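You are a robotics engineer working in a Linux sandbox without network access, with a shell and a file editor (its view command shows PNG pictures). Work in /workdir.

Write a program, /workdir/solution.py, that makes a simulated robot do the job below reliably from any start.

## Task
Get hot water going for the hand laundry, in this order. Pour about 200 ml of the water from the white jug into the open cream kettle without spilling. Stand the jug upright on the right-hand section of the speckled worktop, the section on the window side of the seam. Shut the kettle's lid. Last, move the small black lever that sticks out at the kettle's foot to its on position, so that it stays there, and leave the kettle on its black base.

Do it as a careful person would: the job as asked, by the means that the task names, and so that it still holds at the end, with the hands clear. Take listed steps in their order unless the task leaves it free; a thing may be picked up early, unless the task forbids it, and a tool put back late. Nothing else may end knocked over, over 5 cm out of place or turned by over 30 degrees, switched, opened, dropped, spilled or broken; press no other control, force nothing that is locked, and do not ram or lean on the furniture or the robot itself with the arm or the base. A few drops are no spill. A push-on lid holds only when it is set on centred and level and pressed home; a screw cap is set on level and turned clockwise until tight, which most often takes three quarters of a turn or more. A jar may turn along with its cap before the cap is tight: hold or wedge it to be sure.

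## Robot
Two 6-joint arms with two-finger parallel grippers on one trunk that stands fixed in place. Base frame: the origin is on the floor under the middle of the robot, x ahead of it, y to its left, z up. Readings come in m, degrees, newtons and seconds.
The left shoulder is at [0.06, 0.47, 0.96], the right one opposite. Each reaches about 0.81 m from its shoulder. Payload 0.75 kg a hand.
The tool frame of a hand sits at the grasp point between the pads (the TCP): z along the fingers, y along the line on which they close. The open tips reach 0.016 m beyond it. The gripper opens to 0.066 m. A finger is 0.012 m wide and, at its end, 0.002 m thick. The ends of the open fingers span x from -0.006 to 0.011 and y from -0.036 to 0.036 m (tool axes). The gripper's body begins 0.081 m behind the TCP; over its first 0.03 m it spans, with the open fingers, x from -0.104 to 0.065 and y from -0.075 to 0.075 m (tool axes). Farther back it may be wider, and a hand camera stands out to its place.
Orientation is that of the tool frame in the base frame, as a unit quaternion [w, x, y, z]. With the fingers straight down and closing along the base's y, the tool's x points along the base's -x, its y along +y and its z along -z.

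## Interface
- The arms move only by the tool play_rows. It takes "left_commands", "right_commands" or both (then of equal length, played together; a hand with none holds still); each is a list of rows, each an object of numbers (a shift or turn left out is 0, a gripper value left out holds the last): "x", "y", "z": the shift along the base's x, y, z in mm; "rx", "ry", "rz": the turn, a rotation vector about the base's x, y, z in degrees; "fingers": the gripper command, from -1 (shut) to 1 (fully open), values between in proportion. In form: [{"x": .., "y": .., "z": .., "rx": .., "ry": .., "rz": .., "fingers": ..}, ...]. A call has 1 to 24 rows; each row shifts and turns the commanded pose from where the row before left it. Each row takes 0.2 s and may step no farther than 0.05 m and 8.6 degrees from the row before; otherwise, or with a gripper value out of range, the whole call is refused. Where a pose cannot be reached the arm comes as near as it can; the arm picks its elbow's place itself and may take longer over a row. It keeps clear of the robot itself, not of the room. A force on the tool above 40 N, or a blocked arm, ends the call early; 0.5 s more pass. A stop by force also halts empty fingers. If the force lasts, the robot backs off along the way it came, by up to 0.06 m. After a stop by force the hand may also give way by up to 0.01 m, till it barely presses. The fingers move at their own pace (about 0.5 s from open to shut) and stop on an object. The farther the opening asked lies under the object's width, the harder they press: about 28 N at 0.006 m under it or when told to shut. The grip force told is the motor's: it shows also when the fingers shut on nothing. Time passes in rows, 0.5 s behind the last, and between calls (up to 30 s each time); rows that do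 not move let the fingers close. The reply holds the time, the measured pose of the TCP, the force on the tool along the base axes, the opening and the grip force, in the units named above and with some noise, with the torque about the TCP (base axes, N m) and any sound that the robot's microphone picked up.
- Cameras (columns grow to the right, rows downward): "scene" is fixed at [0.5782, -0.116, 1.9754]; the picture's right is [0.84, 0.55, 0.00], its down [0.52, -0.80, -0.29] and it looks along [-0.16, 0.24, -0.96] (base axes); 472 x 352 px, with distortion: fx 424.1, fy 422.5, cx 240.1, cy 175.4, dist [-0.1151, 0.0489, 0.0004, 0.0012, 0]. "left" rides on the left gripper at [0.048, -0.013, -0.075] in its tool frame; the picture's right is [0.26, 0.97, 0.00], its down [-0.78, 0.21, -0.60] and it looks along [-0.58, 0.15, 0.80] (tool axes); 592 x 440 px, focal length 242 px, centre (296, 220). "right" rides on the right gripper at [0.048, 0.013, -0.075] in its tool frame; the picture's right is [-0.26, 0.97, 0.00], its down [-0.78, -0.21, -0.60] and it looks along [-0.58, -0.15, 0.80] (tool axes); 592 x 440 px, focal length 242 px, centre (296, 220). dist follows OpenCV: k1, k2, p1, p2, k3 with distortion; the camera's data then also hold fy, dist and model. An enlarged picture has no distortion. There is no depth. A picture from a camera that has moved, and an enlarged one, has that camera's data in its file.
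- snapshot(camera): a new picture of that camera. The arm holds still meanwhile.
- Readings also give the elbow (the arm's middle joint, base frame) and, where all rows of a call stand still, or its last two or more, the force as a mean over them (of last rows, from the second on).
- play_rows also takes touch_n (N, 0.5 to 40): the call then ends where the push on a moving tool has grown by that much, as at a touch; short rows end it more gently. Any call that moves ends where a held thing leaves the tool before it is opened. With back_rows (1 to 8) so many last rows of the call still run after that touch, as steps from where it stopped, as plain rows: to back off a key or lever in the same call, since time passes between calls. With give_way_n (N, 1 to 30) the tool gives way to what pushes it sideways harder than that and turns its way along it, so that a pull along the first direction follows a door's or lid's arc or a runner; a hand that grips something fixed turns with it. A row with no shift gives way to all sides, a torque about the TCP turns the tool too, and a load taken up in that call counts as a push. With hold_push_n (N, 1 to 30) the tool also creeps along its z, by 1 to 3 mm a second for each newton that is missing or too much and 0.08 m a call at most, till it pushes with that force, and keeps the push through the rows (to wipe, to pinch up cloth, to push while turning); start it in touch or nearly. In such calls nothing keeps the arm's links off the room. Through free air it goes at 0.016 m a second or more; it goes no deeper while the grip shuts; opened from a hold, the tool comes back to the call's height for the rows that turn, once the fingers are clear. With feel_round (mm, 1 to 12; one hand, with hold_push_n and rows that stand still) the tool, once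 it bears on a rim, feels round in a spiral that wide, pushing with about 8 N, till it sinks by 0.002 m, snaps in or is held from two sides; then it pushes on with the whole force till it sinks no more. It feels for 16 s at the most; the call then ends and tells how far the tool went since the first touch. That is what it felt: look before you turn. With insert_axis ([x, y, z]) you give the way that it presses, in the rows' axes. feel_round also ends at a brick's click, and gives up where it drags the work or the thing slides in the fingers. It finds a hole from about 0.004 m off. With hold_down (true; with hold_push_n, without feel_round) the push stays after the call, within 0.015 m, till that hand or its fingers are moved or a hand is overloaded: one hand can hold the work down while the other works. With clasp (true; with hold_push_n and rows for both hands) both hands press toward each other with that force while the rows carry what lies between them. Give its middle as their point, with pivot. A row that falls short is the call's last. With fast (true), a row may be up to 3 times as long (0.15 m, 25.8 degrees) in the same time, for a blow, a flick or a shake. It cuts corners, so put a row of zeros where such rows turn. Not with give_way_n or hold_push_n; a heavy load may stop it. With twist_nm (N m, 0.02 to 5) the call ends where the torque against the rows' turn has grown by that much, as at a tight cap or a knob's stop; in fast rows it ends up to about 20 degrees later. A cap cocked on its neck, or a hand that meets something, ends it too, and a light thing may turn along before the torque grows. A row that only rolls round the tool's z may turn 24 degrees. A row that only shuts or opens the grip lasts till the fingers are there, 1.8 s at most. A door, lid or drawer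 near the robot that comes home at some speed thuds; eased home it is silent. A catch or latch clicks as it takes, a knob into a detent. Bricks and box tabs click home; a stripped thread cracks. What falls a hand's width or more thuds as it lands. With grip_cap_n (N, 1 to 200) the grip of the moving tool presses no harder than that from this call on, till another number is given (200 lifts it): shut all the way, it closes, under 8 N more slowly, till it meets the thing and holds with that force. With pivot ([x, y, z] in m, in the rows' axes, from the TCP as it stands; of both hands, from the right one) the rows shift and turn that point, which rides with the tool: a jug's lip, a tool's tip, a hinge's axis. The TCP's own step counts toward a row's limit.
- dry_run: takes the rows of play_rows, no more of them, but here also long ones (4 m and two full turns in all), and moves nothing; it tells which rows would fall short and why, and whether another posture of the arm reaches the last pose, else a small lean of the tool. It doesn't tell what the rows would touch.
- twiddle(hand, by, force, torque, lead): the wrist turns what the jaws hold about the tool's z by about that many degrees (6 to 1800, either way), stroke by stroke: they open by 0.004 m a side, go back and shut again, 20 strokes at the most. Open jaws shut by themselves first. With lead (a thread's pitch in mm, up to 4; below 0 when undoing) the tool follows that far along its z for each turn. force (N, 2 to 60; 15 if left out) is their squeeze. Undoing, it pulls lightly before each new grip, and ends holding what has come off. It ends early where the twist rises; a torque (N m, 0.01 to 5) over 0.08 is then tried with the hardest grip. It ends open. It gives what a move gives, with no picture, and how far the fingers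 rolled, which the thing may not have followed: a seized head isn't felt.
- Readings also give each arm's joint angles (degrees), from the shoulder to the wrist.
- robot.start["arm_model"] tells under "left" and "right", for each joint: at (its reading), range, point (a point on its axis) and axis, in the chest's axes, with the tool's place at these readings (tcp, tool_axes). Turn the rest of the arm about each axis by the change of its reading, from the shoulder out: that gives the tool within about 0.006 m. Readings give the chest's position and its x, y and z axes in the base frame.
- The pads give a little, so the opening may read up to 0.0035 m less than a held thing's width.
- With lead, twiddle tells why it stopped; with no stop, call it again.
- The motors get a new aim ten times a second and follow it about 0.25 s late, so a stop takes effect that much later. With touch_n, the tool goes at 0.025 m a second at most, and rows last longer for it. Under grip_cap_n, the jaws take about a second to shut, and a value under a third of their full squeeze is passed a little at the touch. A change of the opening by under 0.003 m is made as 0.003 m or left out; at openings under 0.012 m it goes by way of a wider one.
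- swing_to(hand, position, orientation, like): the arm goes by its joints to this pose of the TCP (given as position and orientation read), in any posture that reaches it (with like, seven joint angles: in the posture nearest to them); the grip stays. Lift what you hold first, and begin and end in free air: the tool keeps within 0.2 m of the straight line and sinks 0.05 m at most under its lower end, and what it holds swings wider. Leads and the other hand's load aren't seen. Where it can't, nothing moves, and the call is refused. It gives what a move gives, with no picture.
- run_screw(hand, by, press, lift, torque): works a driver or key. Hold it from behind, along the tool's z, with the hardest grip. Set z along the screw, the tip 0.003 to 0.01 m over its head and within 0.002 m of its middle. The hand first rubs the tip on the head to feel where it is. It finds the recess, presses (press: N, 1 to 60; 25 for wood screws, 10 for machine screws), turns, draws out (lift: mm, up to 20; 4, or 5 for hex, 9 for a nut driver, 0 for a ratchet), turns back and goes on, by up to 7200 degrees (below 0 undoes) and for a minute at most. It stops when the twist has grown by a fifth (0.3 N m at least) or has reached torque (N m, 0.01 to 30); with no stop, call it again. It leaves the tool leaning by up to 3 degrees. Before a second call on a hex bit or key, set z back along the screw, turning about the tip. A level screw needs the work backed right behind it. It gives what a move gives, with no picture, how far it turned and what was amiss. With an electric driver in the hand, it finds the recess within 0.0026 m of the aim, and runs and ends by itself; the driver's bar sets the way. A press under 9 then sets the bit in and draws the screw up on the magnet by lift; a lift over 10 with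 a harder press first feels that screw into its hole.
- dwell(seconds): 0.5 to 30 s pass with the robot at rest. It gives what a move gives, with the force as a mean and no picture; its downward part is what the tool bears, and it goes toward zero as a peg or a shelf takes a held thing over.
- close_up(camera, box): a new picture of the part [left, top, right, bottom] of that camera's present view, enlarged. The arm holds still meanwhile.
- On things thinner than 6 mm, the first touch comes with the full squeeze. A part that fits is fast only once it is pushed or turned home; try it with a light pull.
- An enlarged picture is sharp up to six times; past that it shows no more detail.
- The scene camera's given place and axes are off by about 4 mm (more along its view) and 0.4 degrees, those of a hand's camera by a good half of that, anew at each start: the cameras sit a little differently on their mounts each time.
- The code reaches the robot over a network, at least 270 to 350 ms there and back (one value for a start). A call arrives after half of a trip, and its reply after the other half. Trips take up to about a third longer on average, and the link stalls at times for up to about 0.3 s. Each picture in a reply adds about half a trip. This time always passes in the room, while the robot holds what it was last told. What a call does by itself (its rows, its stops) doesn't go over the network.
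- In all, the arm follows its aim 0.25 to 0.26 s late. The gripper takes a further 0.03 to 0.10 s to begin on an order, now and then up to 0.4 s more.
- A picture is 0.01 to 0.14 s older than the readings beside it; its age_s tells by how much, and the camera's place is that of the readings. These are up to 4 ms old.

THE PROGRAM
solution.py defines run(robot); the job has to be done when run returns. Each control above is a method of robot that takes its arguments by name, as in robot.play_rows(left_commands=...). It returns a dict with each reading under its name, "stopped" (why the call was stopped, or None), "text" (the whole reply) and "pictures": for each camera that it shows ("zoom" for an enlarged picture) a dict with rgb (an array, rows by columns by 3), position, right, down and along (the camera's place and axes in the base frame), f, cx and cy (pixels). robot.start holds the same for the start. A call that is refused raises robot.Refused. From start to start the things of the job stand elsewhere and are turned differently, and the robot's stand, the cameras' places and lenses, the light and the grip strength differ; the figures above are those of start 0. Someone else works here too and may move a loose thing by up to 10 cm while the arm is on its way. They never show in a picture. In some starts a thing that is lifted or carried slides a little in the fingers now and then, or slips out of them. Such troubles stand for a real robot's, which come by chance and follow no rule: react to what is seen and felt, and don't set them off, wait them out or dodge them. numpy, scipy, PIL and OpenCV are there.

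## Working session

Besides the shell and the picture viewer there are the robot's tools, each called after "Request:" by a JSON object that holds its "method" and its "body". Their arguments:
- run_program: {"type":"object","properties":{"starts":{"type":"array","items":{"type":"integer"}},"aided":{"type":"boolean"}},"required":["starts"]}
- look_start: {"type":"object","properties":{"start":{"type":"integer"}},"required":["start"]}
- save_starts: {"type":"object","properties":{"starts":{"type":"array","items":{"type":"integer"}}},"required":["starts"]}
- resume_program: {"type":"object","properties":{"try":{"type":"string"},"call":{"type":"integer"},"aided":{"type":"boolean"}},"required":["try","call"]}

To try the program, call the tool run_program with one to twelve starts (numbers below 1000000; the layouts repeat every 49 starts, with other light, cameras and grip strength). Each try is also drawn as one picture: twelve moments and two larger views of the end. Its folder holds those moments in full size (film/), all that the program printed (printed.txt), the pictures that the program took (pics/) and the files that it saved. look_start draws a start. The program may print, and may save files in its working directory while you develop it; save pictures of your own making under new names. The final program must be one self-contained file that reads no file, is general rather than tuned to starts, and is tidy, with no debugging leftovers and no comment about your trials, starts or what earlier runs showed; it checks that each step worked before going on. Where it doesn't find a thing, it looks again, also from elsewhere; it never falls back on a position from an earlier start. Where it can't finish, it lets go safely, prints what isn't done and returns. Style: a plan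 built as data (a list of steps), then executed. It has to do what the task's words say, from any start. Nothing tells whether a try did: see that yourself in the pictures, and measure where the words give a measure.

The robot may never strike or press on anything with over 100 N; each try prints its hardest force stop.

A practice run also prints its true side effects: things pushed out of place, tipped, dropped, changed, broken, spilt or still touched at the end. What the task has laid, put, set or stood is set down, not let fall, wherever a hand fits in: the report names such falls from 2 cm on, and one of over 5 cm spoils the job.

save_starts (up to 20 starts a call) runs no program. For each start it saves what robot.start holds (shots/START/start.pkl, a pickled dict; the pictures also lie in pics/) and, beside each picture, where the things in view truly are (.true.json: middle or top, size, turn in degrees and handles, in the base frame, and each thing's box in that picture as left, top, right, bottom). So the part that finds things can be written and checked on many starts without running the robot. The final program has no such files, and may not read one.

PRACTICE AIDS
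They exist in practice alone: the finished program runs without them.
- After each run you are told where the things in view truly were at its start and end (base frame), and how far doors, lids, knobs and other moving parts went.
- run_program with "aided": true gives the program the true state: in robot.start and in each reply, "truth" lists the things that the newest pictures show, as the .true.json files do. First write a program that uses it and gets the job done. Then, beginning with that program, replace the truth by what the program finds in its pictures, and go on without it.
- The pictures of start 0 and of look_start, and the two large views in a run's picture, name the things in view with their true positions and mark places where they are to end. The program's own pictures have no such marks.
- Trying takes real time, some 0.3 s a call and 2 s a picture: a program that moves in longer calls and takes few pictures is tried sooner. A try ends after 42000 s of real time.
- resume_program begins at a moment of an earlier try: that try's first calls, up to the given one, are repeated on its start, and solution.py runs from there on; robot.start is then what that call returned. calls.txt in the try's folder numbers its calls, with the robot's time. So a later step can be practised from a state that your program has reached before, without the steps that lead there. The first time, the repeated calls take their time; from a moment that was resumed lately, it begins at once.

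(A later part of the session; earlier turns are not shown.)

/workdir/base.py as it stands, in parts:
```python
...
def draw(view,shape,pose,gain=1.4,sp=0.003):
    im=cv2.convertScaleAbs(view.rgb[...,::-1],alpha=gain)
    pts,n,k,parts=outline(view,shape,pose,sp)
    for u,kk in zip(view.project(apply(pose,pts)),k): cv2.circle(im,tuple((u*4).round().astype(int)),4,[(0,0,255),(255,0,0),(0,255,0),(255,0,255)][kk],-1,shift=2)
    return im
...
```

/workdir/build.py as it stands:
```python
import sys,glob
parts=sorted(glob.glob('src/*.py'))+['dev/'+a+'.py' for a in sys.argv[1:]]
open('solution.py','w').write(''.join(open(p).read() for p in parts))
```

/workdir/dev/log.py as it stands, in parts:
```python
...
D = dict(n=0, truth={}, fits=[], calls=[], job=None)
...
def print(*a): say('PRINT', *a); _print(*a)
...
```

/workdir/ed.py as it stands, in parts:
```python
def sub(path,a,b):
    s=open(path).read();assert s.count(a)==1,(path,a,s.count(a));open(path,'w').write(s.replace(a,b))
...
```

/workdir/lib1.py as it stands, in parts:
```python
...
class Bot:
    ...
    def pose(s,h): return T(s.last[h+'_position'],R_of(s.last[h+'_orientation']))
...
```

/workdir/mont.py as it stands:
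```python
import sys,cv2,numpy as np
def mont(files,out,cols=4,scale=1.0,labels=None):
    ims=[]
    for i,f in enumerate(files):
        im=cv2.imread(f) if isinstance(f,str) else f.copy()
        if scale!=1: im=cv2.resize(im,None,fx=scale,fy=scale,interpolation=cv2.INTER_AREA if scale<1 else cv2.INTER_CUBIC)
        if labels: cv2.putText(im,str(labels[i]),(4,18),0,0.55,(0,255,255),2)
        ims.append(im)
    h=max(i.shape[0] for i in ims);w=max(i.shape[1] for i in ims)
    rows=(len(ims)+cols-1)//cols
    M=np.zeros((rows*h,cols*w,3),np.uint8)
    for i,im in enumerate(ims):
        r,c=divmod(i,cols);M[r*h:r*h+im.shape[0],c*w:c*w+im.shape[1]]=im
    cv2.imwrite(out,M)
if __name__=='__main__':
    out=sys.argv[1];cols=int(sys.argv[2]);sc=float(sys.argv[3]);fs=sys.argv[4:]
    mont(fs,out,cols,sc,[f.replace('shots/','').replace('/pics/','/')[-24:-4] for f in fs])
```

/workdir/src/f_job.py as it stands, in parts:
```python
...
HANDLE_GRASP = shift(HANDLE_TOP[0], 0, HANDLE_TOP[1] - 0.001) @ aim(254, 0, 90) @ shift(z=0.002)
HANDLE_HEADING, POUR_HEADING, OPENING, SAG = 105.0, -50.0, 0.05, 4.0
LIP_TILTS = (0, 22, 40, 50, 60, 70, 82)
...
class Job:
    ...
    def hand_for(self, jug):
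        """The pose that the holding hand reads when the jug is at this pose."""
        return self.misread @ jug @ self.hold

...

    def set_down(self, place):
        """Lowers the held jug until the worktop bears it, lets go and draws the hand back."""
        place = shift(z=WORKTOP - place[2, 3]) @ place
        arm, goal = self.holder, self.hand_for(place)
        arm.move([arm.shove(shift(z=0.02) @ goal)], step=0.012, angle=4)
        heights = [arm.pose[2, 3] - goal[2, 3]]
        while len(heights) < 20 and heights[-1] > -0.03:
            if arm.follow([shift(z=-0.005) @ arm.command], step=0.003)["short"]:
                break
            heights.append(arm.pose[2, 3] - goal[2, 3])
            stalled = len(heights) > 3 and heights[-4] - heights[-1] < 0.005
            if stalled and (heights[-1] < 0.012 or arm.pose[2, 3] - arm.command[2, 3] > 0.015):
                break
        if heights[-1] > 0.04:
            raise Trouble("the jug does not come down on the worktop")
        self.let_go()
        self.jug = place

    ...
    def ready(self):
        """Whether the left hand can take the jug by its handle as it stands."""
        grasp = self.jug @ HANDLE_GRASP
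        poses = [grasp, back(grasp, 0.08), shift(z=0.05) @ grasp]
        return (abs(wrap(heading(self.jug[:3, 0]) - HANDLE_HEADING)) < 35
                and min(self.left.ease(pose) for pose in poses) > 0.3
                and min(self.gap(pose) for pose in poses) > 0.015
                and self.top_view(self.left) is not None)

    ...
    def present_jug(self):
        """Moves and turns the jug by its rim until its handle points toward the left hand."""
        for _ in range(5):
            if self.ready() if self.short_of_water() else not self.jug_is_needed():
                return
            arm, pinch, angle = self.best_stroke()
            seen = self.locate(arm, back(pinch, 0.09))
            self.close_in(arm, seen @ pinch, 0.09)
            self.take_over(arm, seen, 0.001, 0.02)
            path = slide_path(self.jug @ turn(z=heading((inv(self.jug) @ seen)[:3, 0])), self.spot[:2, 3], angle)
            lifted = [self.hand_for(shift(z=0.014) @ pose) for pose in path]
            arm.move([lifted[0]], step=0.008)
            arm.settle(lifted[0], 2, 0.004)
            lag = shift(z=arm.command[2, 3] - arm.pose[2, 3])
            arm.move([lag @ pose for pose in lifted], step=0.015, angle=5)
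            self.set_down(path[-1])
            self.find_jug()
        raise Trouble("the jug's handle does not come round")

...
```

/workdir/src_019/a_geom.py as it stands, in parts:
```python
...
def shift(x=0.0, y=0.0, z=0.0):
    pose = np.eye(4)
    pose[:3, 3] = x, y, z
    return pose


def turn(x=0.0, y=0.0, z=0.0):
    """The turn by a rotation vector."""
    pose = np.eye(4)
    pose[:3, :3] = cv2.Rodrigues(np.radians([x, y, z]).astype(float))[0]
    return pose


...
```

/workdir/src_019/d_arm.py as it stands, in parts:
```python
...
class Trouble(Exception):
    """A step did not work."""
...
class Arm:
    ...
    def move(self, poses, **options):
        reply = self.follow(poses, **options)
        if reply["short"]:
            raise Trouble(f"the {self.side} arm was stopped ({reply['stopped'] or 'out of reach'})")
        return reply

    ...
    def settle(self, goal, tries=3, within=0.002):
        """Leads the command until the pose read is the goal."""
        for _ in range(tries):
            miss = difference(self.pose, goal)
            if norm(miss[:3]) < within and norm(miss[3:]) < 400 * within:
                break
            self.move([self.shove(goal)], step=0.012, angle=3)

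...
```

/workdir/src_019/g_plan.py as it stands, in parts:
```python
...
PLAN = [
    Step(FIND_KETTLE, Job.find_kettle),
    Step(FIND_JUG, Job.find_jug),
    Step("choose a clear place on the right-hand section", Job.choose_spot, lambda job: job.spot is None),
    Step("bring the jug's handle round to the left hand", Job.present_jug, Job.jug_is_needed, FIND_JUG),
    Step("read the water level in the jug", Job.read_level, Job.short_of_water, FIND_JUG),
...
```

```bash
cd /workdir && grep -E "found jug|stroke|seized|let go|match jug" runs/021_start32/dev.txt | cut -c1-200 | head -50; echo; for r in 018_start21 020_start8 021_start33 020_start20 021_start24; do echo $r; grep -E "found jug|stroke|let go" runs/$r/dev.txt | cut -c1-160 | head -8; done
```

```text
6   match jug search [-0.1 -0.3 -1.2 -0.1  0.  -0. ] all 0.91 handle 0.98 rim 0.88
6 found jug [0.387 0.066 0.77 ] -79 true [ 1.8 -2.9 -0.5  0.   0.  -0.3]
7 stroke right side -54 pitch 55 angle -146
9   match jug locate [-1.9  7.9  4.8  0.8 -0.4  1.6] all 0.96 body 0.98 handle 0.95 rim 0.94
16 seized r p [346.  29. 895.] lag [ -2.3  -1.9 -15.6  -1.3   1.5   0. ] F [ 6.  8. -1.] w 0.0046 ([0.39, 0.047, 0.844], -84.0, 3, [0.767, 0.921])
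36 let go ([0.42, -0.044, 0.843], 144.0, 0, [0.77, 0.915])
39   match jug search [ 0.3 -0.1  1.5 -0.  -0.1 -0.1] all 1.00 body 1.00 handle 1.00 rim 0.99
39 found jug [ 0.438 -0.059  0.77 ] 144 true [ 1.7 -3.4 -0.5  0.   0.  -0.3]
39 stroke left side -64 pitch 55 angle -39
41   match jug locate [ -0.2 -10.7  10.6   0.5  -3.1  -2.8] all 0.98 body 1.00 handle 1.00 rim 0.96
46 seized l p [445. -16. 909.] lag [-4.2  1.5 -2.7  0.1 -0.  -0.6] F [-4.  6.  4.] w 0.0051 ([0.425, -0.048, 0.843], 149.0, 2, [0.768, 0.919])
65 let go ([0.433, -0.051, 0.843], 124.0, 0, [0.77, 0.915])
69   match jug search [ 0.1 -0.1  1.  -0.  -0.1 -0.1] all 0.99 body 0.97 handle 0.98 rim 1.00
69 found jug [ 0.446 -0.071  0.77 ] 124 true [ 1.6 -3.2 -0.5  0.   0.  -0.3]
69 stroke left side -64 pitch 55 angle -19
72   match jug locate [ 1.5 -6.9  7.2  0.9 -3.6 -2.3] all 0.99 body 1.00 handle 0.91 rim 1.00
78 seized l p [472. -32. 906.] lag [-3.4  2.8 -4.2  0.4  0.1 -0.7] F [ 0. -2.  5.] w 0.0057 ([0.437, -0.052, 0.843], 127.0, 1, [0.769, 0.917])
100 let go ([0.436, -0.047, 0.843], 126.0, 0, [0.77, 0.915])
104   match jug search [ 0.1 -0.1  0.7 -0.  -0.1 15.8] all 0.98 body 0.96 handle 0.95 rim 0.99
104 found jug [ 0.45  -0.067  0.77 ] 125 true [ 1.8 -3.4 -0.5  0.   0.  -0.7]
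104 stroke left side -64 pitch 55 angle -20
107   match jug locate [ 1.7 -6.8  7.1  0.9 -3.6 -2.2] all 0.99 body 1.00 handle 0.95 rim 1.00
114 seized l p [474. -25. 899.] lag [ -2.8   1.2 -11.9   0.6   0.6  -0.8] F [-0. -2.  1.] w 0.0065 ([0.437, -0.041, 0.843], 124.0, 1, [0.769, 0.916])
133 let go ([0.435, -0.05, 0.843], 115.0, 0, [0.77, 0.915])
137   match jug search [ 0.2  0.   1.4 -0.  -0.1  0.1] all 1.00 body 1.00 handle 0.98 rim 1.00
137 found jug [ 0.445 -0.072  0.77 ] 115 true [ 1.6 -3.9 -0.5  0.   0.  -0.3]
139   match jug read_level [12.7 -4.6  7.2  0.4 -3.9 -0.5] all 0.88 body 0.82 handle 0.82 rim 0.96
142   match jug read_level [-1.7  5.4  2.7  0.2 -0.   1.3] all 0.87 body 0.71 handle 0.95 rim 1.00
146   match jug search [ 0.2  0.   1.4 -0.  -0.1  0. ] all 1.00 body 1.00 handle 1.00 rim 1.00
146 found jug [ 0.445 -0.072  0.77 ] 115 true [ 1.6 -3.8 -0.5  0.   0.  -0.2]
149   match jug locate [-15.9 -23.8   9.5   0.3  -1.7  -3.4] all 0.93 body 0.99 handle 0.89
151   match jug look_closer [-1.7  1.8 -2.   0.2  0.2 -0. ] all 0.96 body 0.99 handle 0.93
159 seized l p [401. -28. 907.] lag [-1.5  1.5 -1.2 -0.6  0.7 -0.5] F [-1.  6.  4.] w 0.0081 ([0.434, -0.05, 0.843], 115.0, 0, [0.77, 0.916])
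204 let go ([0.441, -0.044, 0.843], 106.0, 0, [0.77, 0.915])
208   match jug search [ 0.3 -0.1  1.1 -0.1 -0.1  0.1] all 0.99 body 1.00 handle 0.96 rim 1.00
208 found jug [ 0.448 -0.067  0.77 ] 105 true [ 1.8 -3.7 -0.5  0.   0.  -0.7]
210   match jug read_level [12.4 -4.4  7.   0.4 -3.9 -0.5] all 0.82 body 0.78 handle 0.85 rim 0.83
213   match jug read_level [-1.7  5.6  2.3  0.2 -0.   1.5] all 0.85 body 0.69 handle 0.97 rim 0.96

018_start21
6 found jug [0.375 0.063 0.77 ] 163 true [ 1.6  0.5 -0.5  0.   0.  -0.5]
7 stroke left side -44 pitch 55 angle -58
31 let go ([0.446, -0.037, 0.843], 118.0, 0, [0.77, 0.915])
34 found jug [ 0.457 -0.055  0.77 ] 117 true [ 1.1  0.5 -0.5  0.   0.  -0.6]
94 let go ([0.436, -0.035, 0.843], 104.0, 0, [0.77, 0.915])
98 found jug [ 0.442 -0.054  0.77 ] 103 true [ 1.4  0.9 -0.5  0.   0.  -0.9]
020_start8
6 found jug [ 0.415 -0.028  0.77 ] -43 true [-4.3 -6.1 -0.5  0.   0.   0.5]
7 stroke right side -90 pitch 55 angle 148
36 let go ([0.425, -0.042, 0.843], 106.0, 0, [0.77, 0.915])
39 found jug [ 0.427 -0.067  0.77 ] 106 true [-3.8 -5.6 -0.5  0.   0.   0.2]
99 let go ([0.434, -0.05, 0.843], 97.0, 0, [0.77, 0.915])
103 found jug [ 0.433 -0.076  0.77 ] 98 true [-3.6 -6.  -0.5  0.   0.   0.5]
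021_start33
6 found jug [0.334 0.085 0.77 ] 149 true [ 4.5  1.1 -0.5  0.   0.  -0.8]
7 stroke left side -44 pitch 55 angle -44
38 let go ([0.422, -0.042, 0.843], 118.0, 0, [0.77, 0.915])
42 found jug [ 0.437 -0.059  0.77 ] 118 true [ 5.7  1.6 -0.5  0.   0.   0.4]
53 found jug [ 0.437 -0.059  0.77 ] 118 true [ 5.5  1.4 -0.5  0.   0.   0.4]
111 let go ([0.42, -0.042, 0.843], 105.0, 0, [0.77, 0.915])
115 found jug [ 0.431 -0.061  0.77 ] 105 true [ 6.   1.3 -0.5  0.   0.   0.3]
020_start20
6 found jug [ 0.381 -0.059  0.77 ] 170 true [ 2.  10.1 -0.5  0.   0.  -0.2]
7 stroke right side 70 pitch 55 angle -65
38 let go ([0.421, -0.027, 0.843], 109.0, 0, [0.77, 0.915])
41 found jug [ 0.429 -0.036  0.77 ] 109 true [ 1.5 10.7 -0.5  0.   0.  -0.4]
102 let go ([0.412, -0.046, 0.843], 101.0, 0, [0.77, 0.915])
106 found jug [ 0.417 -0.055  0.77 ] 101 true [ 1.5 11.  -0.5  0.   0.  -0.4]
021_start24
6 found jug [0.469 0.027 0.77 ] -63 true [  1.2 -16.8  -0.5   0.    0.   -0.1]
7 stroke right side -50 pitch 55 angle 126
13 found jug [0.469 0.027 0.77 ] -63 true [  1.1 -16.8  -0.5   0.    0.   -0.1]
37 let go ([0.412, 0.018, 0.843], 67.0, 0, [0.77, 0.915])
41 found jug [ 0.406 -0.018  0.77 ] 67 true [  1.8 -16.9  -0.5   0.    0.   -0.1]
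41 stroke right side 120 pitch 55 angle 38
67 let go ([0.429, 0.014, 0.843], 109.0, 0, [0.77, 0.915])
70 found jug [ 0.436 -0.022  0.77 ] 109 true [  0.6 -16.9  -0.5   0.    0.   -0.2]
```

```bash
cd /workdir && cat base.py && cat > t36.py <<'E'
from base import *
import types
class A(Arm):
    def __init__(s,side):
        s.side=side; s.shoulder=np.array([0.06, 0.47 if side == "left" else -0.47, 0.96])
for kx,ky in ((0.57,0.229),(0.52,0.229),(0.57,0.279),(0.52,0.279)):
    j=Job.__new__(Job); j.left=A('left'); j.kettle=shift(kx,ky,0.77)@turn(z=-90)
    print('kettle',kx,ky)
    for dy in (-0.33,-0.31,-0.29,-0.27,-0.25):
        row=[]
        for x in (0.39,0.41,0.43,0.45,0.47):
            ok=[]
            for h in range(60,150,3):
                j.jug=shift(x,ky+dy,0.77)@turn(z=h)
                if j.ready(): ok.append(h)
            row.append(f"{x}:{ok[0]}-{ok[-1]}" if ok else f"{x}:none   ")
        print(round(ky+dy,3),row)
E
python t36.py
```

```text
import glob,pickle,time,geo
from mont import mont
exec(''.join(open(p).read() for p in sorted(glob.glob('src/*.py'))))
np.set_printoptions(suppress=True,linewidth=200)
def draw(view,shape,pose,gain=1.4,sp=0.003):
    im=cv2.convertScaleAbs(view.rgb[...,::-1],alpha=gain)
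    pts,n,k,parts=outline(view,shape,pose,sp)
    for u,kk in zip(view.project(apply(pose,pts)),k): cv2.circle(im,tuple((u*4).round().astype(int)),4,[(0,0,255),(255,0,0),(0,255,0),(255,0,255)][kk],-1,shift=2)
    return im
def jug_true(j): return shift(j['centre'][0],j['centre'][1],.77)@turn(z=j['yaw'])@shift(-.0205)
def kettle_true(t):
    w=t['wash cupboard worktop']['top'];return shift(w[0]+.011,w[1]+.289,.77)@turn(z=-90)
def dd(A,B): return (difference(A,B)*[1e3,1e3,1e3,1,1,1]).round(1)
def sc(s): return ' '.join(f'{k} {v:.2f}' for k,v in s.items())
kettle 0.57 0.229
-0.101 ['0.39:72-99', '0.41:72-114', '0.43:none   ', '0.45:none   ', '0.47:none   ']
-0.081 ['0.39:72-99', '0.41:72-120', '0.43:72-120', '0.45:none   ', '0.47:none   ']
-0.061 ['0.39:72-99', '0.41:72-123', '0.43:72-123', '0.45:72-123', '0.47:72-120']
-0.041 ['0.39:72-99', '0.41:72-126', '0.43:72-126', '0.45:72-126', '0.47:75-126']
-0.021 ['0.39:72-99', '0.41:72-129', '0.43:72-129', '0.45:75-129', '0.47:75-129']
kettle 0.52 0.229
-0.101 ['0.39:72-99', '0.41:72-114', '0.43:none   ', '0.45:none   ', '0.47:none   ']
-0.081 ['0.39:72-99', '0.41:72-120', '0.43:72-120', '0.45:none   ', '0.47:none   ']
-0.061 ['0.39:72-99', '0.41:72-123', '0.43:72-123', '0.45:72-123', '0.47:72-120']
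-0.041 ['0.39:72-99', '0.41:72-126', '0.43:72-126', '0.45:72-126', '0.47:75-126']
-0.021 ['0.39:72-99', '0.41:72-129', '0.43:72-129', '0.45:75-129', '0.47:75-129']
kettle 0.57 0.279
-0.051 ['0.39:72-99', '0.41:72-126', '0.43:72-123', '0.45:72-123', '0.47:72-123']
-0.031 ['0.39:72-99', '0.41:72-129', '0.43:72-129', '0.45:72-129', '0.47:75-126']
-0.011 ['0.39:72-99', '0.41:72-132', '0.43:72-132', '0.45:75-132', '0.47:75-132']
0.009 ['0.39:72-99', '0.41:72-135', '0.43:75-135', '0.45:75-135', '0.47:78-135']
0.029 ['0.39:72-138', '0.41:75-138', '0.43:75-138', '0.45:78-138', '0.47:78-138']
kettle 0.52 0.279
-0.051 ['0.39:72-99', '0.41:72-126', '0.43:72-123', '0.45:72-123', '0.47:72-123']
-0.031 ['0.39:72-99', '0.41:72-129', '0.43:72-129', '0.45:72-129', '0.47:75-126']
-0.011 ['0.39:72-99', '0.41:72-132', '0.43:72-132', '0.45:75-132', '0.47:75-132']
0.009 ['0.39:72-99', '0.41:72-135', '0.43:75-135', '0.45:75-135', '0.47:78-135']
0.029 ['0.39:72-138', '0.41:75-138', '0.43:75-138', '0.45:78-138', '0.47:78-138']
```

```bash
cd /workdir && cp -r src src_021 && cat ed.py && python - <<'E'
from ed import *
p='src/f_job.py'
sub(p,"HANDLE_HEADING, POUR_HEADING, OPENING, SAG = 105.0,","HANDLE_HEADING, POUR_HEADING, OPENING, SAG = 101.0,")
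sub(p,"HANDLE_HEADING)) < 35","HANDLE_HEADING)) < 31")
sub(p,'''            lifted = [self.hand_for(shift(z=0.014) @ pose) for pose in path]
            arm.move([lifted[0]], step=0.008)
            arm.settle(lifted[0], 2, 0.004)
            lag = shift(z=arm.command[2, 3] - arm.pose[2, 3])
            arm.move([lag @ pose for pose in lifted], step=0.015, angle=5)
            self.set_down(path[-1])
''','''            self.draw(path)
            self.set_down(path[-1])
''')
sub(p,'''    def set_down(self, place):
''','''    def draw(self, path):
        """Leads the held jug along a path just clear of the worktop, making up for the arm's sag as it goes."""
        arm, sag = self.holder, 0.011
        lifted = [self.hand_for(shift(z=0.013) @ pose) for pose in path]
        arm.move([shift(z=sag) @ lifted[0]], step=0.008)
        for part in np.array_split(lifted[1:], 5):
            arm.move([shift(z=sag) @ pose for pose in part], step=0.015, angle=5)
            sag = np.clip(sag + 0.7 * (part[-1, 2, 3] - arm.pose[2, 3]), 0, 0.022)

    def set_down(self, place):
''')
E
cat > dev/fault.py <<'E'

F = dict(find=0, watch=0, mode=None)
def mode(job):
    if F['mode'] is None:
        j = D['truth'].get('white jug'); F['mode'] = MODES.get(round(j['yaw']), ''); print('fault', F['mode'])
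    return F['mode']
MODES = {69: '', 91: '', -79: '', 150: 'displace', 112: 'displace late', 116: 'pour5', 27: 'pour3', -9: 'pour6', 81: 'short'}
_fj = Job.find_jug
def find_jug(s):
    _fj(s); F['find'] += 1; m = mode(s)
    if m == 'displace' and F['find'] == 1: s.jug = shift(0.06, -0.06) @ s.jug
Job.find_jug = find_jug
PLAN[1] = PLAN[1]._replace(act=find_jug)
_cj = Job.confirm_jug
def confirm_jug(s):
    _cj(s); F['confirm'] = F.get('confirm', 0) + 1
    if mode(s) == 'displace late' and F['confirm'] == 1: s.jug = shift(0.05, 0.02) @ s.jug
Job.confirm_jug = confirm_jug
_wj = Job.watch_jug
def watch_jug(s):
    F['watch'] += 1
    if mode(s) == 'pour%d' % F['watch']: raise Trouble('injected')
    return _wj(s)
Job.watch_jug = watch_jug
_pour = Job.pour
def pour(s):
    F['pour'] = F.get('pour', 0) + 1
    if mode(s) == 'short' and F['pour'] == 1: s.tilt_trim = -6
    _pour(s)
    if mode(s) == 'short' and F['pour'] == 1: s.tilt_trim = 0
PLAN[:] = [st_._replace(act=pour) if st_.act is _pour else st_ for st_ in PLAN]
E
python build.py log tail fault && python -c "import solution; print([s.name for s in solution.PLAN])"
```

```text
def sub(path,a,b):
    s=open(path).read();assert s.count(a)==1,(path,a,s.count(a));open(path,'w').write(s.replace(a,b))
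def cut(path,a,b,new):
    s=open(path).read();i=s.index(a);j=s.index(b,i);open(path,'w').write(s[:i]+new+s[j:])
['find the kettle', 'find the jug', 'choose a clear place on the right-hand section', "bring the jug's handle round to the left hand", 'read the water level in the jug', 'floor', 'take the jug by its handle', 'pour about 200 ml into the kettle', 'stand the jug on the right-hand section', 'check the amount poured', 'floor2', 'shut the lid', 'switch the kettle on', 'take the hands away']
```

Request:
{"method": "run_program", "body": {"starts": [2,5,32,33,0,35,36,37,39,21,8,17], "aided": true}}

```text
start 2: the program ran to its end; ended at 317 s after 140 calls; force stops 0; side effects: spilled 5 ml or g; something was spilt; picture: runs/022_start2/film.png
truly, at the start (base frame, m): white jug middle [0.36, 0.006, 0.843], turned 69.0 degrees; kettle middle [0.57, 0.196, 0.884], turned -90.0 degrees; wash cupboard worktop top [0.559, -0.062, 0.77], turned -90.0 degrees; kettle lid middle [0.571, 0.174, 1.042], turned to 81.8 degrees (shut 0.0, open 82.0); kettle switch middle [0.473, 0.172, 0.808], turned to 0.0 degrees (shut 0.0, open 14.0)
truly, at the end (base frame, m): white jug middle [0.423, -0.034, 0.843], turned 95.0 degrees; kettle middle [0.57, 0.196, 0.884], turned -90.0 degrees; wash cupboard worktop top [0.559, -0.062, 0.77], turned -90.0 degrees; kettle lid middle [0.571, 0.224, 0.985], turned to -0.0 degrees (shut 0.0, open 82.0); kettle switch middle [0.475, 0.173, 0.799], turned to 14.0 degrees (shut 0.0, open 14.0); bar of soap middle [0.398, 0.745, 0.824], turned -90.0 degrees
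truly, parts that move: kettle lid turns from 0 (shut) to 82 (open) degrees: 81.8 at the start, -0 to 81.8 on the way, -0 at the end; kettle switch turns from 0 (shut) to 14 (open) degrees: 0 at the start, 0 to 14 on the way, 14 at the end; wash cupboard drawer slides from 0 (shut) to 415 (open) mm: 0 at the start, 0 to 0 on the way, 0 at the end; shampoo bottle flip lid turns from 0 (shut) to 150 (open) degrees: -0 at the start, -0 to -0 on the way, -0 at the end; shower gel bottle flip lid turns from 0 (shut) to 150 (open) degrees: -0 at the start, -0 to -0 on the way, -0 at the end; spray bottle trigger turns from 0 (shut) to 20 (open) degrees: -0 at the start, -0 to -0 on the way, -0 at the end; top drawer unit drawer slides from 0 (shut) to 415 (open) mm: 0 at the start, 0 to 0 on the way, 0 at the end
fault 
Done: 196 ml poured, jug stood down, lid shut, kettle on.
ml 299 103

start 5: the program ran to its end; ended at 310 s after 132 calls; force stops 0; side effects: none; picture: runs/022_start5/film.png
truly, at the start (base frame, m): white jug middle [0.358, 0.018, 0.843], turned 91.0 degrees; kettle middle [0.57, 0.246, 0.884], turned -90.0 degrees; wash cupboard worktop top [0.559, -0.012, 0.77], turned -90.0 degrees; kettle lid middle [0.571, 0.224, 1.042], turned to 81.8 degrees (shut 0.0, open 82.0); kettle switch middle [0.473, 0.222, 0.808], turned to 0.0 degrees (shut 0.0, open 14.0)
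truly, at the end (base frame, m): white jug middle [0.441, 0.006, 0.843], turned 99.0 degrees; kettle middle [0.57, 0.246, 0.884], turned -90.0 degrees; wash cupboard worktop top [0.559, -0.012, 0.77], turned -90.0 degrees; kettle lid middle [0.571, 0.274, 0.985], turned to -0.0 degrees (shut 0.0, open 82.0); kettle switch middle [0.475, 0.223, 0.799], turned to 14.0 degrees (shut 0.0, open 14.0)
truly, parts that move: kettle lid turns from 0 (shut) to 82 (open) degrees: 81.8 at the start, -0 to 81.8 on the way, -0 at the end; kettle switch turns from 0 (shut) to 14 (open) degrees: 0 at the start, 0 to 14 on the way, 14 at the end; wash cupboard drawer slides from 0 (shut) to 415 (open) mm: 0 at the start, 0 to 0 on the way, 0 at the end; shampoo bottle flip lid turns from 0 (shut) to 150 (open) degrees: -0 at the start, -0 to -0 on the way, -0 at the end; shower gel bottle flip lid turns from 0 (shut) to 150 (open) degrees: -0 at the start, -0 to -0 on the way, -0 at the end; top drawer unit drawer slides from 0 (shut) to 415 (open) mm: 0 at the start, 0 to 0 on the way, 0 at the end; spray bottle trigger turns from 0 (shut) to 20 (open) degrees: -0 at the start, -0 to -0 on the way, -0 at the end; second drawer unit drawer slides from 0 (shut) to 415 (open) mm: 0 at the start, 0 to 0 on the way, 0 at the end
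fault 
Done: 198 ml poured, jug stood down, lid shut, kettle on.
ml 290 92

start 32: the program ran to its end; ended at 411 s after 190 calls; force stops 0; side effects: none; picture: runs/022_start32/film.png
truly, at the start (base frame, m): white jug middle [0.389, 0.049, 0.843], turned -79.0 degrees; kettle middle [0.57, 0.196, 0.884], turned -90.0 degrees; wash cupboard worktop top [0.559, -0.062, 0.77], turned -90.0 degrees; kettle lid middle [0.571, 0.174, 1.042], turned to 81.8 degrees (shut 0.0, open 82.0); kettle switch middle [0.473, 0.172, 0.808], turned to 0.0 degrees (shut 0.0, open 14.0)
truly, at the end (base frame, m): white jug middle [0.446, -0.046, 0.843], turned 103.0 degrees; kettle middle [0.57, 0.196, 0.884], turned -90.0 degrees; wash cupboard worktop top [0.559, -0.062, 0.77], turned -90.0 degrees; kettle lid middle [0.571, 0.224, 0.985], turned to -0.0 degrees (shut 0.0, open 82.0); kettle switch middle [0.475, 0.172, 0.799], turned to 14.0 degrees (shut 0.0, open 14.0); bar of soap middle [0.398, 0.745, 0.824], turned -90.0 degrees
truly, parts that move: kettle lid turns from 0 (shut) to 82 (open) degrees: 81.8 at the start, -0 to 81.8 on the way, -0 at the end; kettle switch turns from 0 (shut) to 14 (open) degrees: 0 at the start, 0 to 14 on the way, 14 at the end; wash cupboard drawer slides from 0 (shut) to 415 (open) mm: 0 at the start, 0 to 0 on the way, 0 at the end; shampoo bottle flip lid turns from 0 (shut) to 150 (open) degrees: -0 at the start, -0 to -0 on the way, -0 at the end; top drawer unit drawer slides from 0 (shut) to 415 (open) mm: 0 at the start, 0 to 0 on the way, 0 at the end; spray bottle trigger turns from 0 (shut) to 20 (open) degrees: -0 at the start, -0 to -0 on the way, -0 at the end
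fault 
Done: 198 ml poured, jug stood down, lid shut, kettle on.
ml 267 69

start 33: the program ran to its end; ended at 347 s after 157 calls; force stops 0; side effects: none; picture: runs/022_start33/film.png
truly, at the start (base frame, m): white jug middle [0.312, 0.094, 0.843], turned 150.0 degrees; kettle middle [0.52, 0.196, 0.884], turned -90.0 degrees; wash cupboard worktop top [0.509, -0.062, 0.77], turned -90.0 degrees; kettle lid middle [0.521, 0.174, 1.042], turned to 81.8 degrees (shut 0.0, open 82.0); kettle switch middle [0.423, 0.172, 0.808], turned to 0.0 degrees (shut 0.0, open 14.0); nail brush middle [0.69, 0.145, 1.387], turned -10.0 degrees
truly, at the end (base frame, m): white jug middle [0.422, -0.043, 0.843], turned 101.0 degrees; kettle middle [0.52, 0.196, 0.884], turned -90.0 degrees; wash cupboard worktop top [0.509, -0.062, 0.77], turned -90.0 degrees; kettle lid middle [0.521, 0.224, 0.985], turned to -0.0 degrees (shut 0.0, open 82.0); kettle switch middle [0.425, 0.172, 0.799], turned to 14.0 degrees (shut 0.0, open 14.0); spray bottle trigger middle [0.677, 0.474, 0.995], turned to -0.0 degrees (shut 0.0, open 20.0); bar of soap middle [0.348, 0.745, 0.824], turned -90.0 degrees; lid middle [0.7, 0.56, 0.971], turned -90.0 degrees; soap dish middle [0.348, 0.745, 0.812], turned -90.0 degrees
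truly, parts that move: kettle lid turns from 0 (shut) to 82 (open) degrees: 81.8 at the start, -0 to 81.8 on the way, -0 at the end; kettle switch turns from 0 (shut) to 14 (open) degrees: 0 at the start, 0 to 14 on the way, 14 at the end; spray bottle trigger turns from 0 (shut) to 20 (open) degrees: -0 at the start, -0 to -0 on the way, -0 at the end; wash cupboard drawer slides from 0 (shut) to 415 (open) mm: 0 at the start, 0 to 0 on the way, 0 at the end; shampoo bottle flip lid turns from 0 (shut) to 150 (open) degrees: -0 at the start, -0 to -0 on the way, -0 at the end; top drawer unit drawer slides from 0 (shut) to 415 (open) mm: 0 at the start, 0 to 0 on the way, 0 at the end; shower gel bottle flip lid turns from 0 (shut) to 150 (open) degrees: -0 at the start, -0 to -0 on the way, -0 at the end; second drawer unit drawer slides from 0 (shut) to 415 (open) mm: 0 at the start, 0 to 0 on the way, 0 at the end
fault displace
Could not bring the jug's handle round to the left hand: the jug has been moved
Done: 212 ml poured, jug stood down, lid shut, kettle on.
ml 276 64

start 0: the program ran to its end; ended at 319 s after 128 calls; force stops 0; side effects: none; picture: runs/022_start0/film.png
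truly, at the start (base frame, m): white jug middle [0.445, 0.015, 0.843], turned 112.0 degrees; kettle middle [0.57, 0.246, 0.884], turned -90.0 degrees; wash cupboard worktop top [0.559, -0.012, 0.77], turned -90.0 degrees; kettle lid middle [0.571, 0.224, 1.042], turned to 81.8 degrees (shut 0.0, open 82.0); kettle switch middle [0.473, 0.222, 0.808], turned to 0.0 degrees (shut 0.0, open 14.0)
truly, at the end (base frame, m): white jug middle [0.43, 0.007, 0.843], turned 97.0 degrees; kettle middle [0.57, 0.246, 0.884], turned -90.0 degrees; wash cupboard worktop top [0.559, -0.012, 0.77], turned -90.0 degrees; kettle lid middle [0.571, 0.274, 0.985], turned to -0.0 degrees (shut 0.0, open 82.0); kettle switch middle [0.475, 0.223, 0.799], turned to 14.0 degrees (shut 0.0, open 14.0)
truly, parts that move: kettle lid turns from 0 (shut) to 82 (open) degrees: 81.8 at the start, -0 to 81.8 on the way, -0 at the end; kettle switch turns from 0 (shut) to 14 (open) degrees: 0 at the start, 0 to 14 on the way, 14 at the end; wash cupboard drawer slides from 0 (shut) to 415 (open) mm: 0 at the start, 0 to 0 on the way, 0 at the end; shower gel bottle flip lid turns from 0 (shut) to 150 (open) degrees: -0 at the start, -0 to -0 on the way, -0 at the end; spray bottle trigger turns from 0 (shut) to 20 (open) degrees: -0 at the start, -0 to -0 on the way, -0 at the end; top drawer unit drawer slides from 0 (shut) to 415 (open) mm: 0 at the start, 0 to 0 on the way, 0 at the end
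fault displace late
Could not take the jug by its handle: the jug has been moved
Done: 200 ml poured, jug stood down, lid shut, kettle on.
ml 252 52

start 35: the program ran to its end; ended at 407 s after 160 calls; force stops 0; side effects: none; picture: runs/022_start35/film.png
truly, at the start (base frame, m): white jug middle [0.403, -0.038, 0.843], turned 116.0 degrees; kettle middle [0.57, 0.196, 0.884], turned -90.0 degrees; wash cupboard worktop top [0.559, -0.062, 0.77], turned -90.0 degrees; kettle lid middle [0.571, 0.174, 1.042], turned to 81.8 degrees (shut 0.0, open 82.0); kettle switch middle [0.473, 0.172, 0.808], turned to 0.0 degrees (shut 0.0, open 14.0)
truly, at the end (base frame, m): white jug middle [0.421, -0.04, 0.843], turned 96.0 degrees; kettle middle [0.57, 0.196, 0.884], turned -90.0 degrees; wash cupboard worktop top [0.559, -0.062, 0.77], turned -90.0 degrees; kettle lid middle [0.571, 0.224, 0.985], turned to -0.0 degrees (shut 0.0, open 82.0); kettle switch middle [0.474, 0.173, 0.799], turned to 14.0 degrees (shut 0.0, open 14.0); bar of soap middle [0.398, 0.745, 0.824], turned -90.0 degrees; soap dish middle [0.398, 0.745, 0.812], turned -90.0 degrees
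truly, parts that move: kettle lid turns from 0 (shut) to 82 (open) degrees: 81.8 at the start, -0 to 81.8 on the way, -0 at the end; kettle switch turns from 0 (shut) to 14 (open) degrees: 0 at the start, 0 to 14 on the way, 14 at the end; wash cupboard drawer slides from 0 (shut) to 415 (open) mm: 0 at the start, 0 to 0 on the way, 0 at the end; shampoo bottle flip lid turns from 0 (shut) to 150 (open) degrees: -0 at the start, -0 to -0 on the way, -0 at the end; shower gel bottle flip lid turns from 0 (shut) to 150 (open) degrees: -0 at the start, -0 to -0 on the way, -0 at the end; spray bottle trigger turns from 0 (shut) to 20 (open) degrees: -0 at the start, -0 to -0 on the way, -0 at the end; top drawer unit drawer slides from 0 (shut) to 415 (open) mm: 0 at the start, 0 to 0 on the way, 0 at the end; second drawer unit drawer slides from 0 (shut) to 415 (open) mm: 0 at the start, 0 to 0 on the way, 0 at the end
fault pour5
Could not pour about 200 ml into the kettle: injected
Done: 194 ml poured, jug stood down, lid shut, kettle on.
ml 293 99

start 36: the program ran to its end; ended at 460 s after 205 calls; force stops 0; side effects: none; picture: runs/022_start36/film.png
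truly, at the start (base frame, m): white jug middle [0.401, -0.078, 0.843], turned 27.0 degrees; kettle middle [0.57, 0.196, 0.884], turned -90.0 degrees; wash cupboard worktop top [0.559, -0.062, 0.77], turned -90.0 degrees; kettle lid middle [0.571, 0.174, 1.042], turned to 81.8 degrees (shut 0.0, open 82.0); kettle switch middle [0.473, 0.172, 0.808], turned to 0.0 degrees (shut 0.0, open 14.0)
truly, at the end (base frame, m): white jug middle [0.445, -0.041, 0.843], turned 105.0 degrees; kettle middle [0.57, 0.196, 0.884], turned -90.0 degrees; wash cupboard worktop top [0.559, -0.062, 0.77], turned -90.0 degrees; kettle lid middle [0.571, 0.224, 0.985], turned to -0.0 degrees (shut 0.0, open 82.0); kettle switch middle [0.475, 0.172, 0.799], turned to 14.0 degrees (shut 0.0, open 14.0); bar of soap middle [0.398, 0.745, 0.824], turned -90.0 degrees
truly, parts that move: kettle lid turns from 0 (shut) to 82 (open) degrees: 81.8 at the start, -0 to 81.8 on the way, -0 at the end; kettle switch turns from 0 (shut) to 14 (open) degrees: 0 at the start, 0 to 14 on the way, 14 at the end; wash cupboard drawer slides from 0 (shut) to 415 (open) mm: 0 at the start, 0 to 0 on the way, 0 at the end; shampoo bottle flip lid turns from 0 (shut) to 150 (open) degrees: -0 at the start, -0 to -0 on the way, -0 at the end; shower gel bottle flip lid turns from 0 (shut) to 150 (open) degrees: -0 at the start, -0 to -0 on the way, -0 at the end; spray bottle trigger turns from 0 (shut) to 20 (open) degrees: -0 at the start, -0 to -0 on the way, -0 at the end; top drawer unit drawer slides from 0 (shut) to 415 (open) mm: 0 at the start, 0 to 0 on the way, 0 at the end; second drawer unit drawer slides from 0 (shut) to 415 (open) mm: 0 at the start, 0 to 0 on the way, 0 at the end
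fault pour3
Could not pour about 200 ml into the kettle: injected
Done: 198 ml poured, jug stood down, lid shut, kettle on.
ml 279 81

start 37: the program ran to its end; ended at 350 s after 151 calls; force stops 0; side effects: none; picture: runs/022_start37/film.png
truly, at the start (base frame, m): white jug middle [0.587, -0.06, 0.843], turned -9.0 degrees; kettle middle [0.57, 0.196, 0.884], turned -90.0 degrees; wash cupboard worktop top [0.559, -0.062, 0.77], turned -90.0 degrees; kettle lid middle [0.571, 0.174, 1.042], turned to 81.8 degrees (shut 0.0, open 82.0); kettle switch middle [0.473, 0.172, 0.808], turned to 0.0 degrees (shut 0.0, open 14.0)
truly, at the end (base frame, m): white jug middle [0.44, -0.051, 0.843], turned 112.0 degrees; kettle middle [0.57, 0.196, 0.884], turned -90.0 degrees; wash cupboard worktop top [0.559, -0.062, 0.77], turned -90.0 degrees; kettle lid middle [0.571, 0.224, 0.985], turned to -0.0 degrees (shut 0.0, open 82.0); kettle switch middle [0.475, 0.172, 0.799], turned to 14.0 degrees (shut 0.0, open 14.0)
truly, parts that move: kettle lid turns from 0 (shut) to 82 (open) degrees: 81.8 at the start, -0 to 81.8 on the way, -0 at the end; kettle switch turns from 0 (shut) to 14 (open) degrees: 0 at the start, 0 to 14 on the way, 14 at the end; shampoo bottle flip lid turns from 0 (shut) to 150 (open) degrees: -0 at the start, -0 to -0 on the way, -0 at the end; shower gel bottle flip lid turns from 0 (shut) to 150 (open) degrees: -0 at the start, -0 to -0 on the way, -0 at the end; wash cupboard drawer slides from 0 (shut) to 415 (open) mm: 0 at the start, 0 to 0 on the way, 0 at the end; spray bottle trigger turns from 0 (shut) to 20 (open) degrees: -0 at the start, -0 to -0 on the way, -0 at the end; top drawer unit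 drawer slides from 0 (shut) to 415 (open) mm: 0 at the start, 0 to 0 on the way, 0 at the end; second drawer unit drawer slides from 0 (shut) to 415 (open) mm: 0 at the start, 0 to 0 on the way, 0 at the end
fault pour6
Could not pour about 200 ml into the kettle: injected
Done: 188 ml poured, jug stood down, lid shut, kettle on.
ml 251 63

start 39: the program ran to its end; ended at 526 s after 218 calls; force stops 0; side effects: none; picture: runs/022_start39/film.png
truly, at the start (base frame, m): white jug middle [0.577, 0.017, 0.843], turned 81.0 degrees; kettle middle [0.57, 0.246, 0.884], turned -90.0 degrees; wash cupboard worktop top [0.559, -0.012, 0.77], turned -90.0 degrees; kettle lid middle [0.571, 0.224, 1.042], turned to 81.8 degrees (shut 0.0, open 82.0); kettle switch middle [0.473, 0.222, 0.808], turned to 0.0 degrees (shut 0.0, open 14.0)
truly, at the end (base frame, m): white jug middle [0.423, -0.002, 0.843], turned 86.0 degrees; kettle middle [0.57, 0.246, 0.884], turned -90.0 degrees; wash cupboard worktop top [0.559, -0.012, 0.77], turned -90.0 degrees; kettle lid middle [0.571, 0.274, 0.985], turned to -0.0 degrees (shut 0.0, open 82.0); kettle switch middle [0.474, 0.223, 0.799], turned to 14.0 degrees (shut 0.0, open 14.0)
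truly, parts that move: kettle lid turns from 0 (shut) to 82 (open) degrees: 81.8 at the start, -0 to 81.8 on the way, -0 at the end; kettle switch turns from 0 (shut) to 14 (open) degrees: 0 at the start, 0 to 14 on the way, 14 at the end; shampoo bottle flip lid turns from 0 (shut) to 150 (open) degrees: -0 at the start, -0 to -0 on the way, -0 at the end; shower gel bottle flip lid turns from 0 (shut) to 150 (open) degrees: -0 at the start, -0 to -0 on the way, -0 at the end; wash cupboard drawer slides from 0 (shut) to 415 (open) mm: 0 at the start, 0 to 0 on the way, 0 at the end; spray bottle trigger turns from 0 (shut) to 20 (open) degrees: -0 at the start, -0 to -0 on the way, -0 at the end; top drawer unit drawer slides from 0 (shut) to 415 (open) mm: 0 at the start, 0 to 0 on the way, 0 at the end
fault short
Could not check the amount poured: only 148 ml are poured
Done: 248 ml poured, jug stood down, lid shut, kettle on.
ml 295 48

start 21: the program ran to its end; ended at 332 s after 149 calls; force stops 0; side effects: none; picture: runs/022_start21/film.png
truly, at the start (base frame, m): white jug middle [0.354, 0.068, 0.843], turned 163.0 degrees; kettle middle [0.57, 0.196, 0.884], turned -90.0 degrees; wash cupboard worktop top [0.559, -0.062, 0.77], turned -90.0 degrees; kettle lid middle [0.571, 0.174, 1.042], turned to 81.8 degrees (shut 0.0, open 82.0); kettle switch middle [0.473, 0.172, 0.808], turned to 0.0 degrees (shut 0.0, open 14.0)
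truly, at the end (base frame, m): white jug middle [0.435, -0.037, 0.843], turned 103.0 degrees; kettle middle [0.57, 0.196, 0.884], turned -90.0 degrees; wash cupboard worktop top [0.559, -0.062, 0.77], turned -90.0 degrees; kettle lid middle [0.571, 0.224, 0.985], turned to -0.0 degrees (shut 0.0, open 82.0); kettle switch middle [0.475, 0.172, 0.799], turned to 14.0 degrees (shut 0.0, open 14.0); bar of soap middle [0.398, 0.745, 0.824], turned -90.0 degrees
truly, parts that move: kettle lid turns from 0 (shut) to 82 (open) degrees: 81.8 at the start, 0 to 81.8 on the way, -0 at the end; kettle switch turns from 0 (shut) to 14 (open) degrees: 0 at the start, 0 to 14 on the way, 14 at the end; wash cupboard drawer slides from 0 (shut) to 415 (open) mm: 0 at the start, 0 to 0 on the way, 0 at the end; top drawer unit drawer slides from 0 (shut) to 415 (open) mm: 0 at the start, 0 to 0 on the way, 0 at the end; shower gel bottle flip lid turns from 0 (shut) to 150 (open) degrees: -0 at the start, -0 to -0 on the way, -0 at the end; spray bottle trigger turns from 0 (shut) to 20 (open) degrees: -0 at the start, -0 to -0 on the way, -0 at the end
fault 
Done: 204 ml poured, jug stood down, lid shut, kettle on.
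ml 263 59

start 8: the program ran to its end; ended at 324 s after 140 calls; force stops 0; side effects: none; picture: runs/022_start8/film.png
truly, at the start (base frame, m): white jug middle [0.434, -0.036, 0.843], turned -44.0 degrees; kettle middle [0.57, 0.196, 0.884], turned -90.0 degrees; wash cupboard worktop top [0.559, -0.062, 0.77], turned -90.0 degrees; kettle lid middle [0.571, 0.174, 1.042], turned to 81.8 degrees (shut 0.0, open 82.0); kettle switch middle [0.473, 0.172, 0.808], turned to 0.0 degrees (shut 0.0, open 14.0)
truly, at the end (base frame, m): white jug middle [0.429, -0.049, 0.843], turned 96.0 degrees; kettle middle [0.57, 0.196, 0.884], turned -90.0 degrees; wash cupboard worktop top [0.559, -0.062, 0.77], turned -90.0 degrees; kettle lid middle [0.571, 0.224, 0.985], turned to -0.0 degrees (shut 0.0, open 82.0); kettle switch middle [0.474, 0.173, 0.799], turned to 14.0 degrees (shut 0.0, open 14.0); bar of soap middle [0.398, 0.745, 0.824], turned -90.0 degrees
truly, parts that move: kettle lid turns from 0 (shut) to 82 (open) degrees: 81.8 at the start, -0 to 81.8 on the way, -0 at the end; kettle switch turns from 0 (shut) to 14 (open) degrees: 0 at the start, 0 to 14 on the way, 14 at the end; wash cupboard drawer slides from 0 (shut) to 415 (open) mm: 0 at the start, 0 to 0 on the way, 0 at the end; shampoo bottle flip lid turns from 0 (shut) to 150 (open) degrees: -0 at the start, -0 to -0 on the way, -0 at the end; spray bottle trigger turns from 0 (shut) to 20 (open) degrees: -0 at the start, -0 to -0 on the way, -0 at the end; top drawer unit drawer slides from 0 (shut) to 415 (open) mm: 0 at the start, 0 to 0 on the way, 0 at the end
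fault 
Done: 204 ml poured, jug stood down, lid shut, kettle on.
ml 250 47

start 17: the program ran to its end; ended at 312 s after 140 calls; force stops 0; side effects: none; picture: runs/022_start17/film.png
truly, at the start (base frame, m): white jug middle [0.385, -0.061, 0.843], turned -143.0 degrees; kettle middle [0.57, 0.196, 0.884], turned -90.0 degrees; wash cupboard worktop top [0.559, -0.062, 0.77], turned -90.0 degrees; kettle lid middle [0.571, 0.174, 1.042], turned to 81.8 degrees (shut 0.0, open 82.0); kettle switch middle [0.473, 0.172, 0.808], turned to 0.0 degrees (shut 0.0, open 14.0)
truly, at the end (base frame, m): white jug middle [0.421, -0.04, 0.843], turned 95.0 degrees; kettle middle [0.57, 0.196, 0.884], turned -90.0 degrees; wash cupboard worktop top [0.559, -0.062, 0.77], turned -90.0 degrees; kettle lid middle [0.571, 0.224, 0.985], turned to -0.0 degrees (shut 0.0, open 82.0); kettle switch middle [0.474, 0.173, 0.799], turned to 14.0 degrees (shut 0.0, open 14.0); soap dish middle [0.398, 0.745, 0.812], turned -90.0 degrees; spray bottle trigger middle [0.727, 0.474, 0.995], turned to -0.0 degrees (shut 0.0, open 20.0)
truly, parts that move: kettle lid turns from 0 (shut) to 82 (open) degrees: 81.8 at the start, -0 to 81.8 on the way, -0 at the end; kettle switch turns from 0 (shut) to 14 (open) degrees: 0 at the start, 0 to 14 on the way, 14 at the end; shampoo bottle flip lid turns from 0 (shut) to 150 (open) degrees: -0 at the start, -0 to -0 on the way, -0 at the end; wash cupboard drawer slides from 0 (shut) to 415 (open) mm: 0 at the start, 0 to 0 on the way, 0 at the end; shower gel bottle flip lid turns from 0 (shut) to 150 (open) degrees: -0 at the start, -0 to -0 on the way, -0 at the end; spray bottle trigger turns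 from 0 (shut) to 20 (open) degrees: -0 at the start, -0 to -0 on the way, -0 at the end; top drawer unit drawer slides from 0 (shut) to 415 (open) mm: 0 at the start, 0 to 0 on the way, 0 at the end; second drawer unit drawer slides from 0 (shut) to 415 (open) mm: 0 at the start, 0 to 0 on the way, 0 at the end
fault 
Done: 201 ml poured, jug stood down, lid shut, kettle on.
ml 290 89
```

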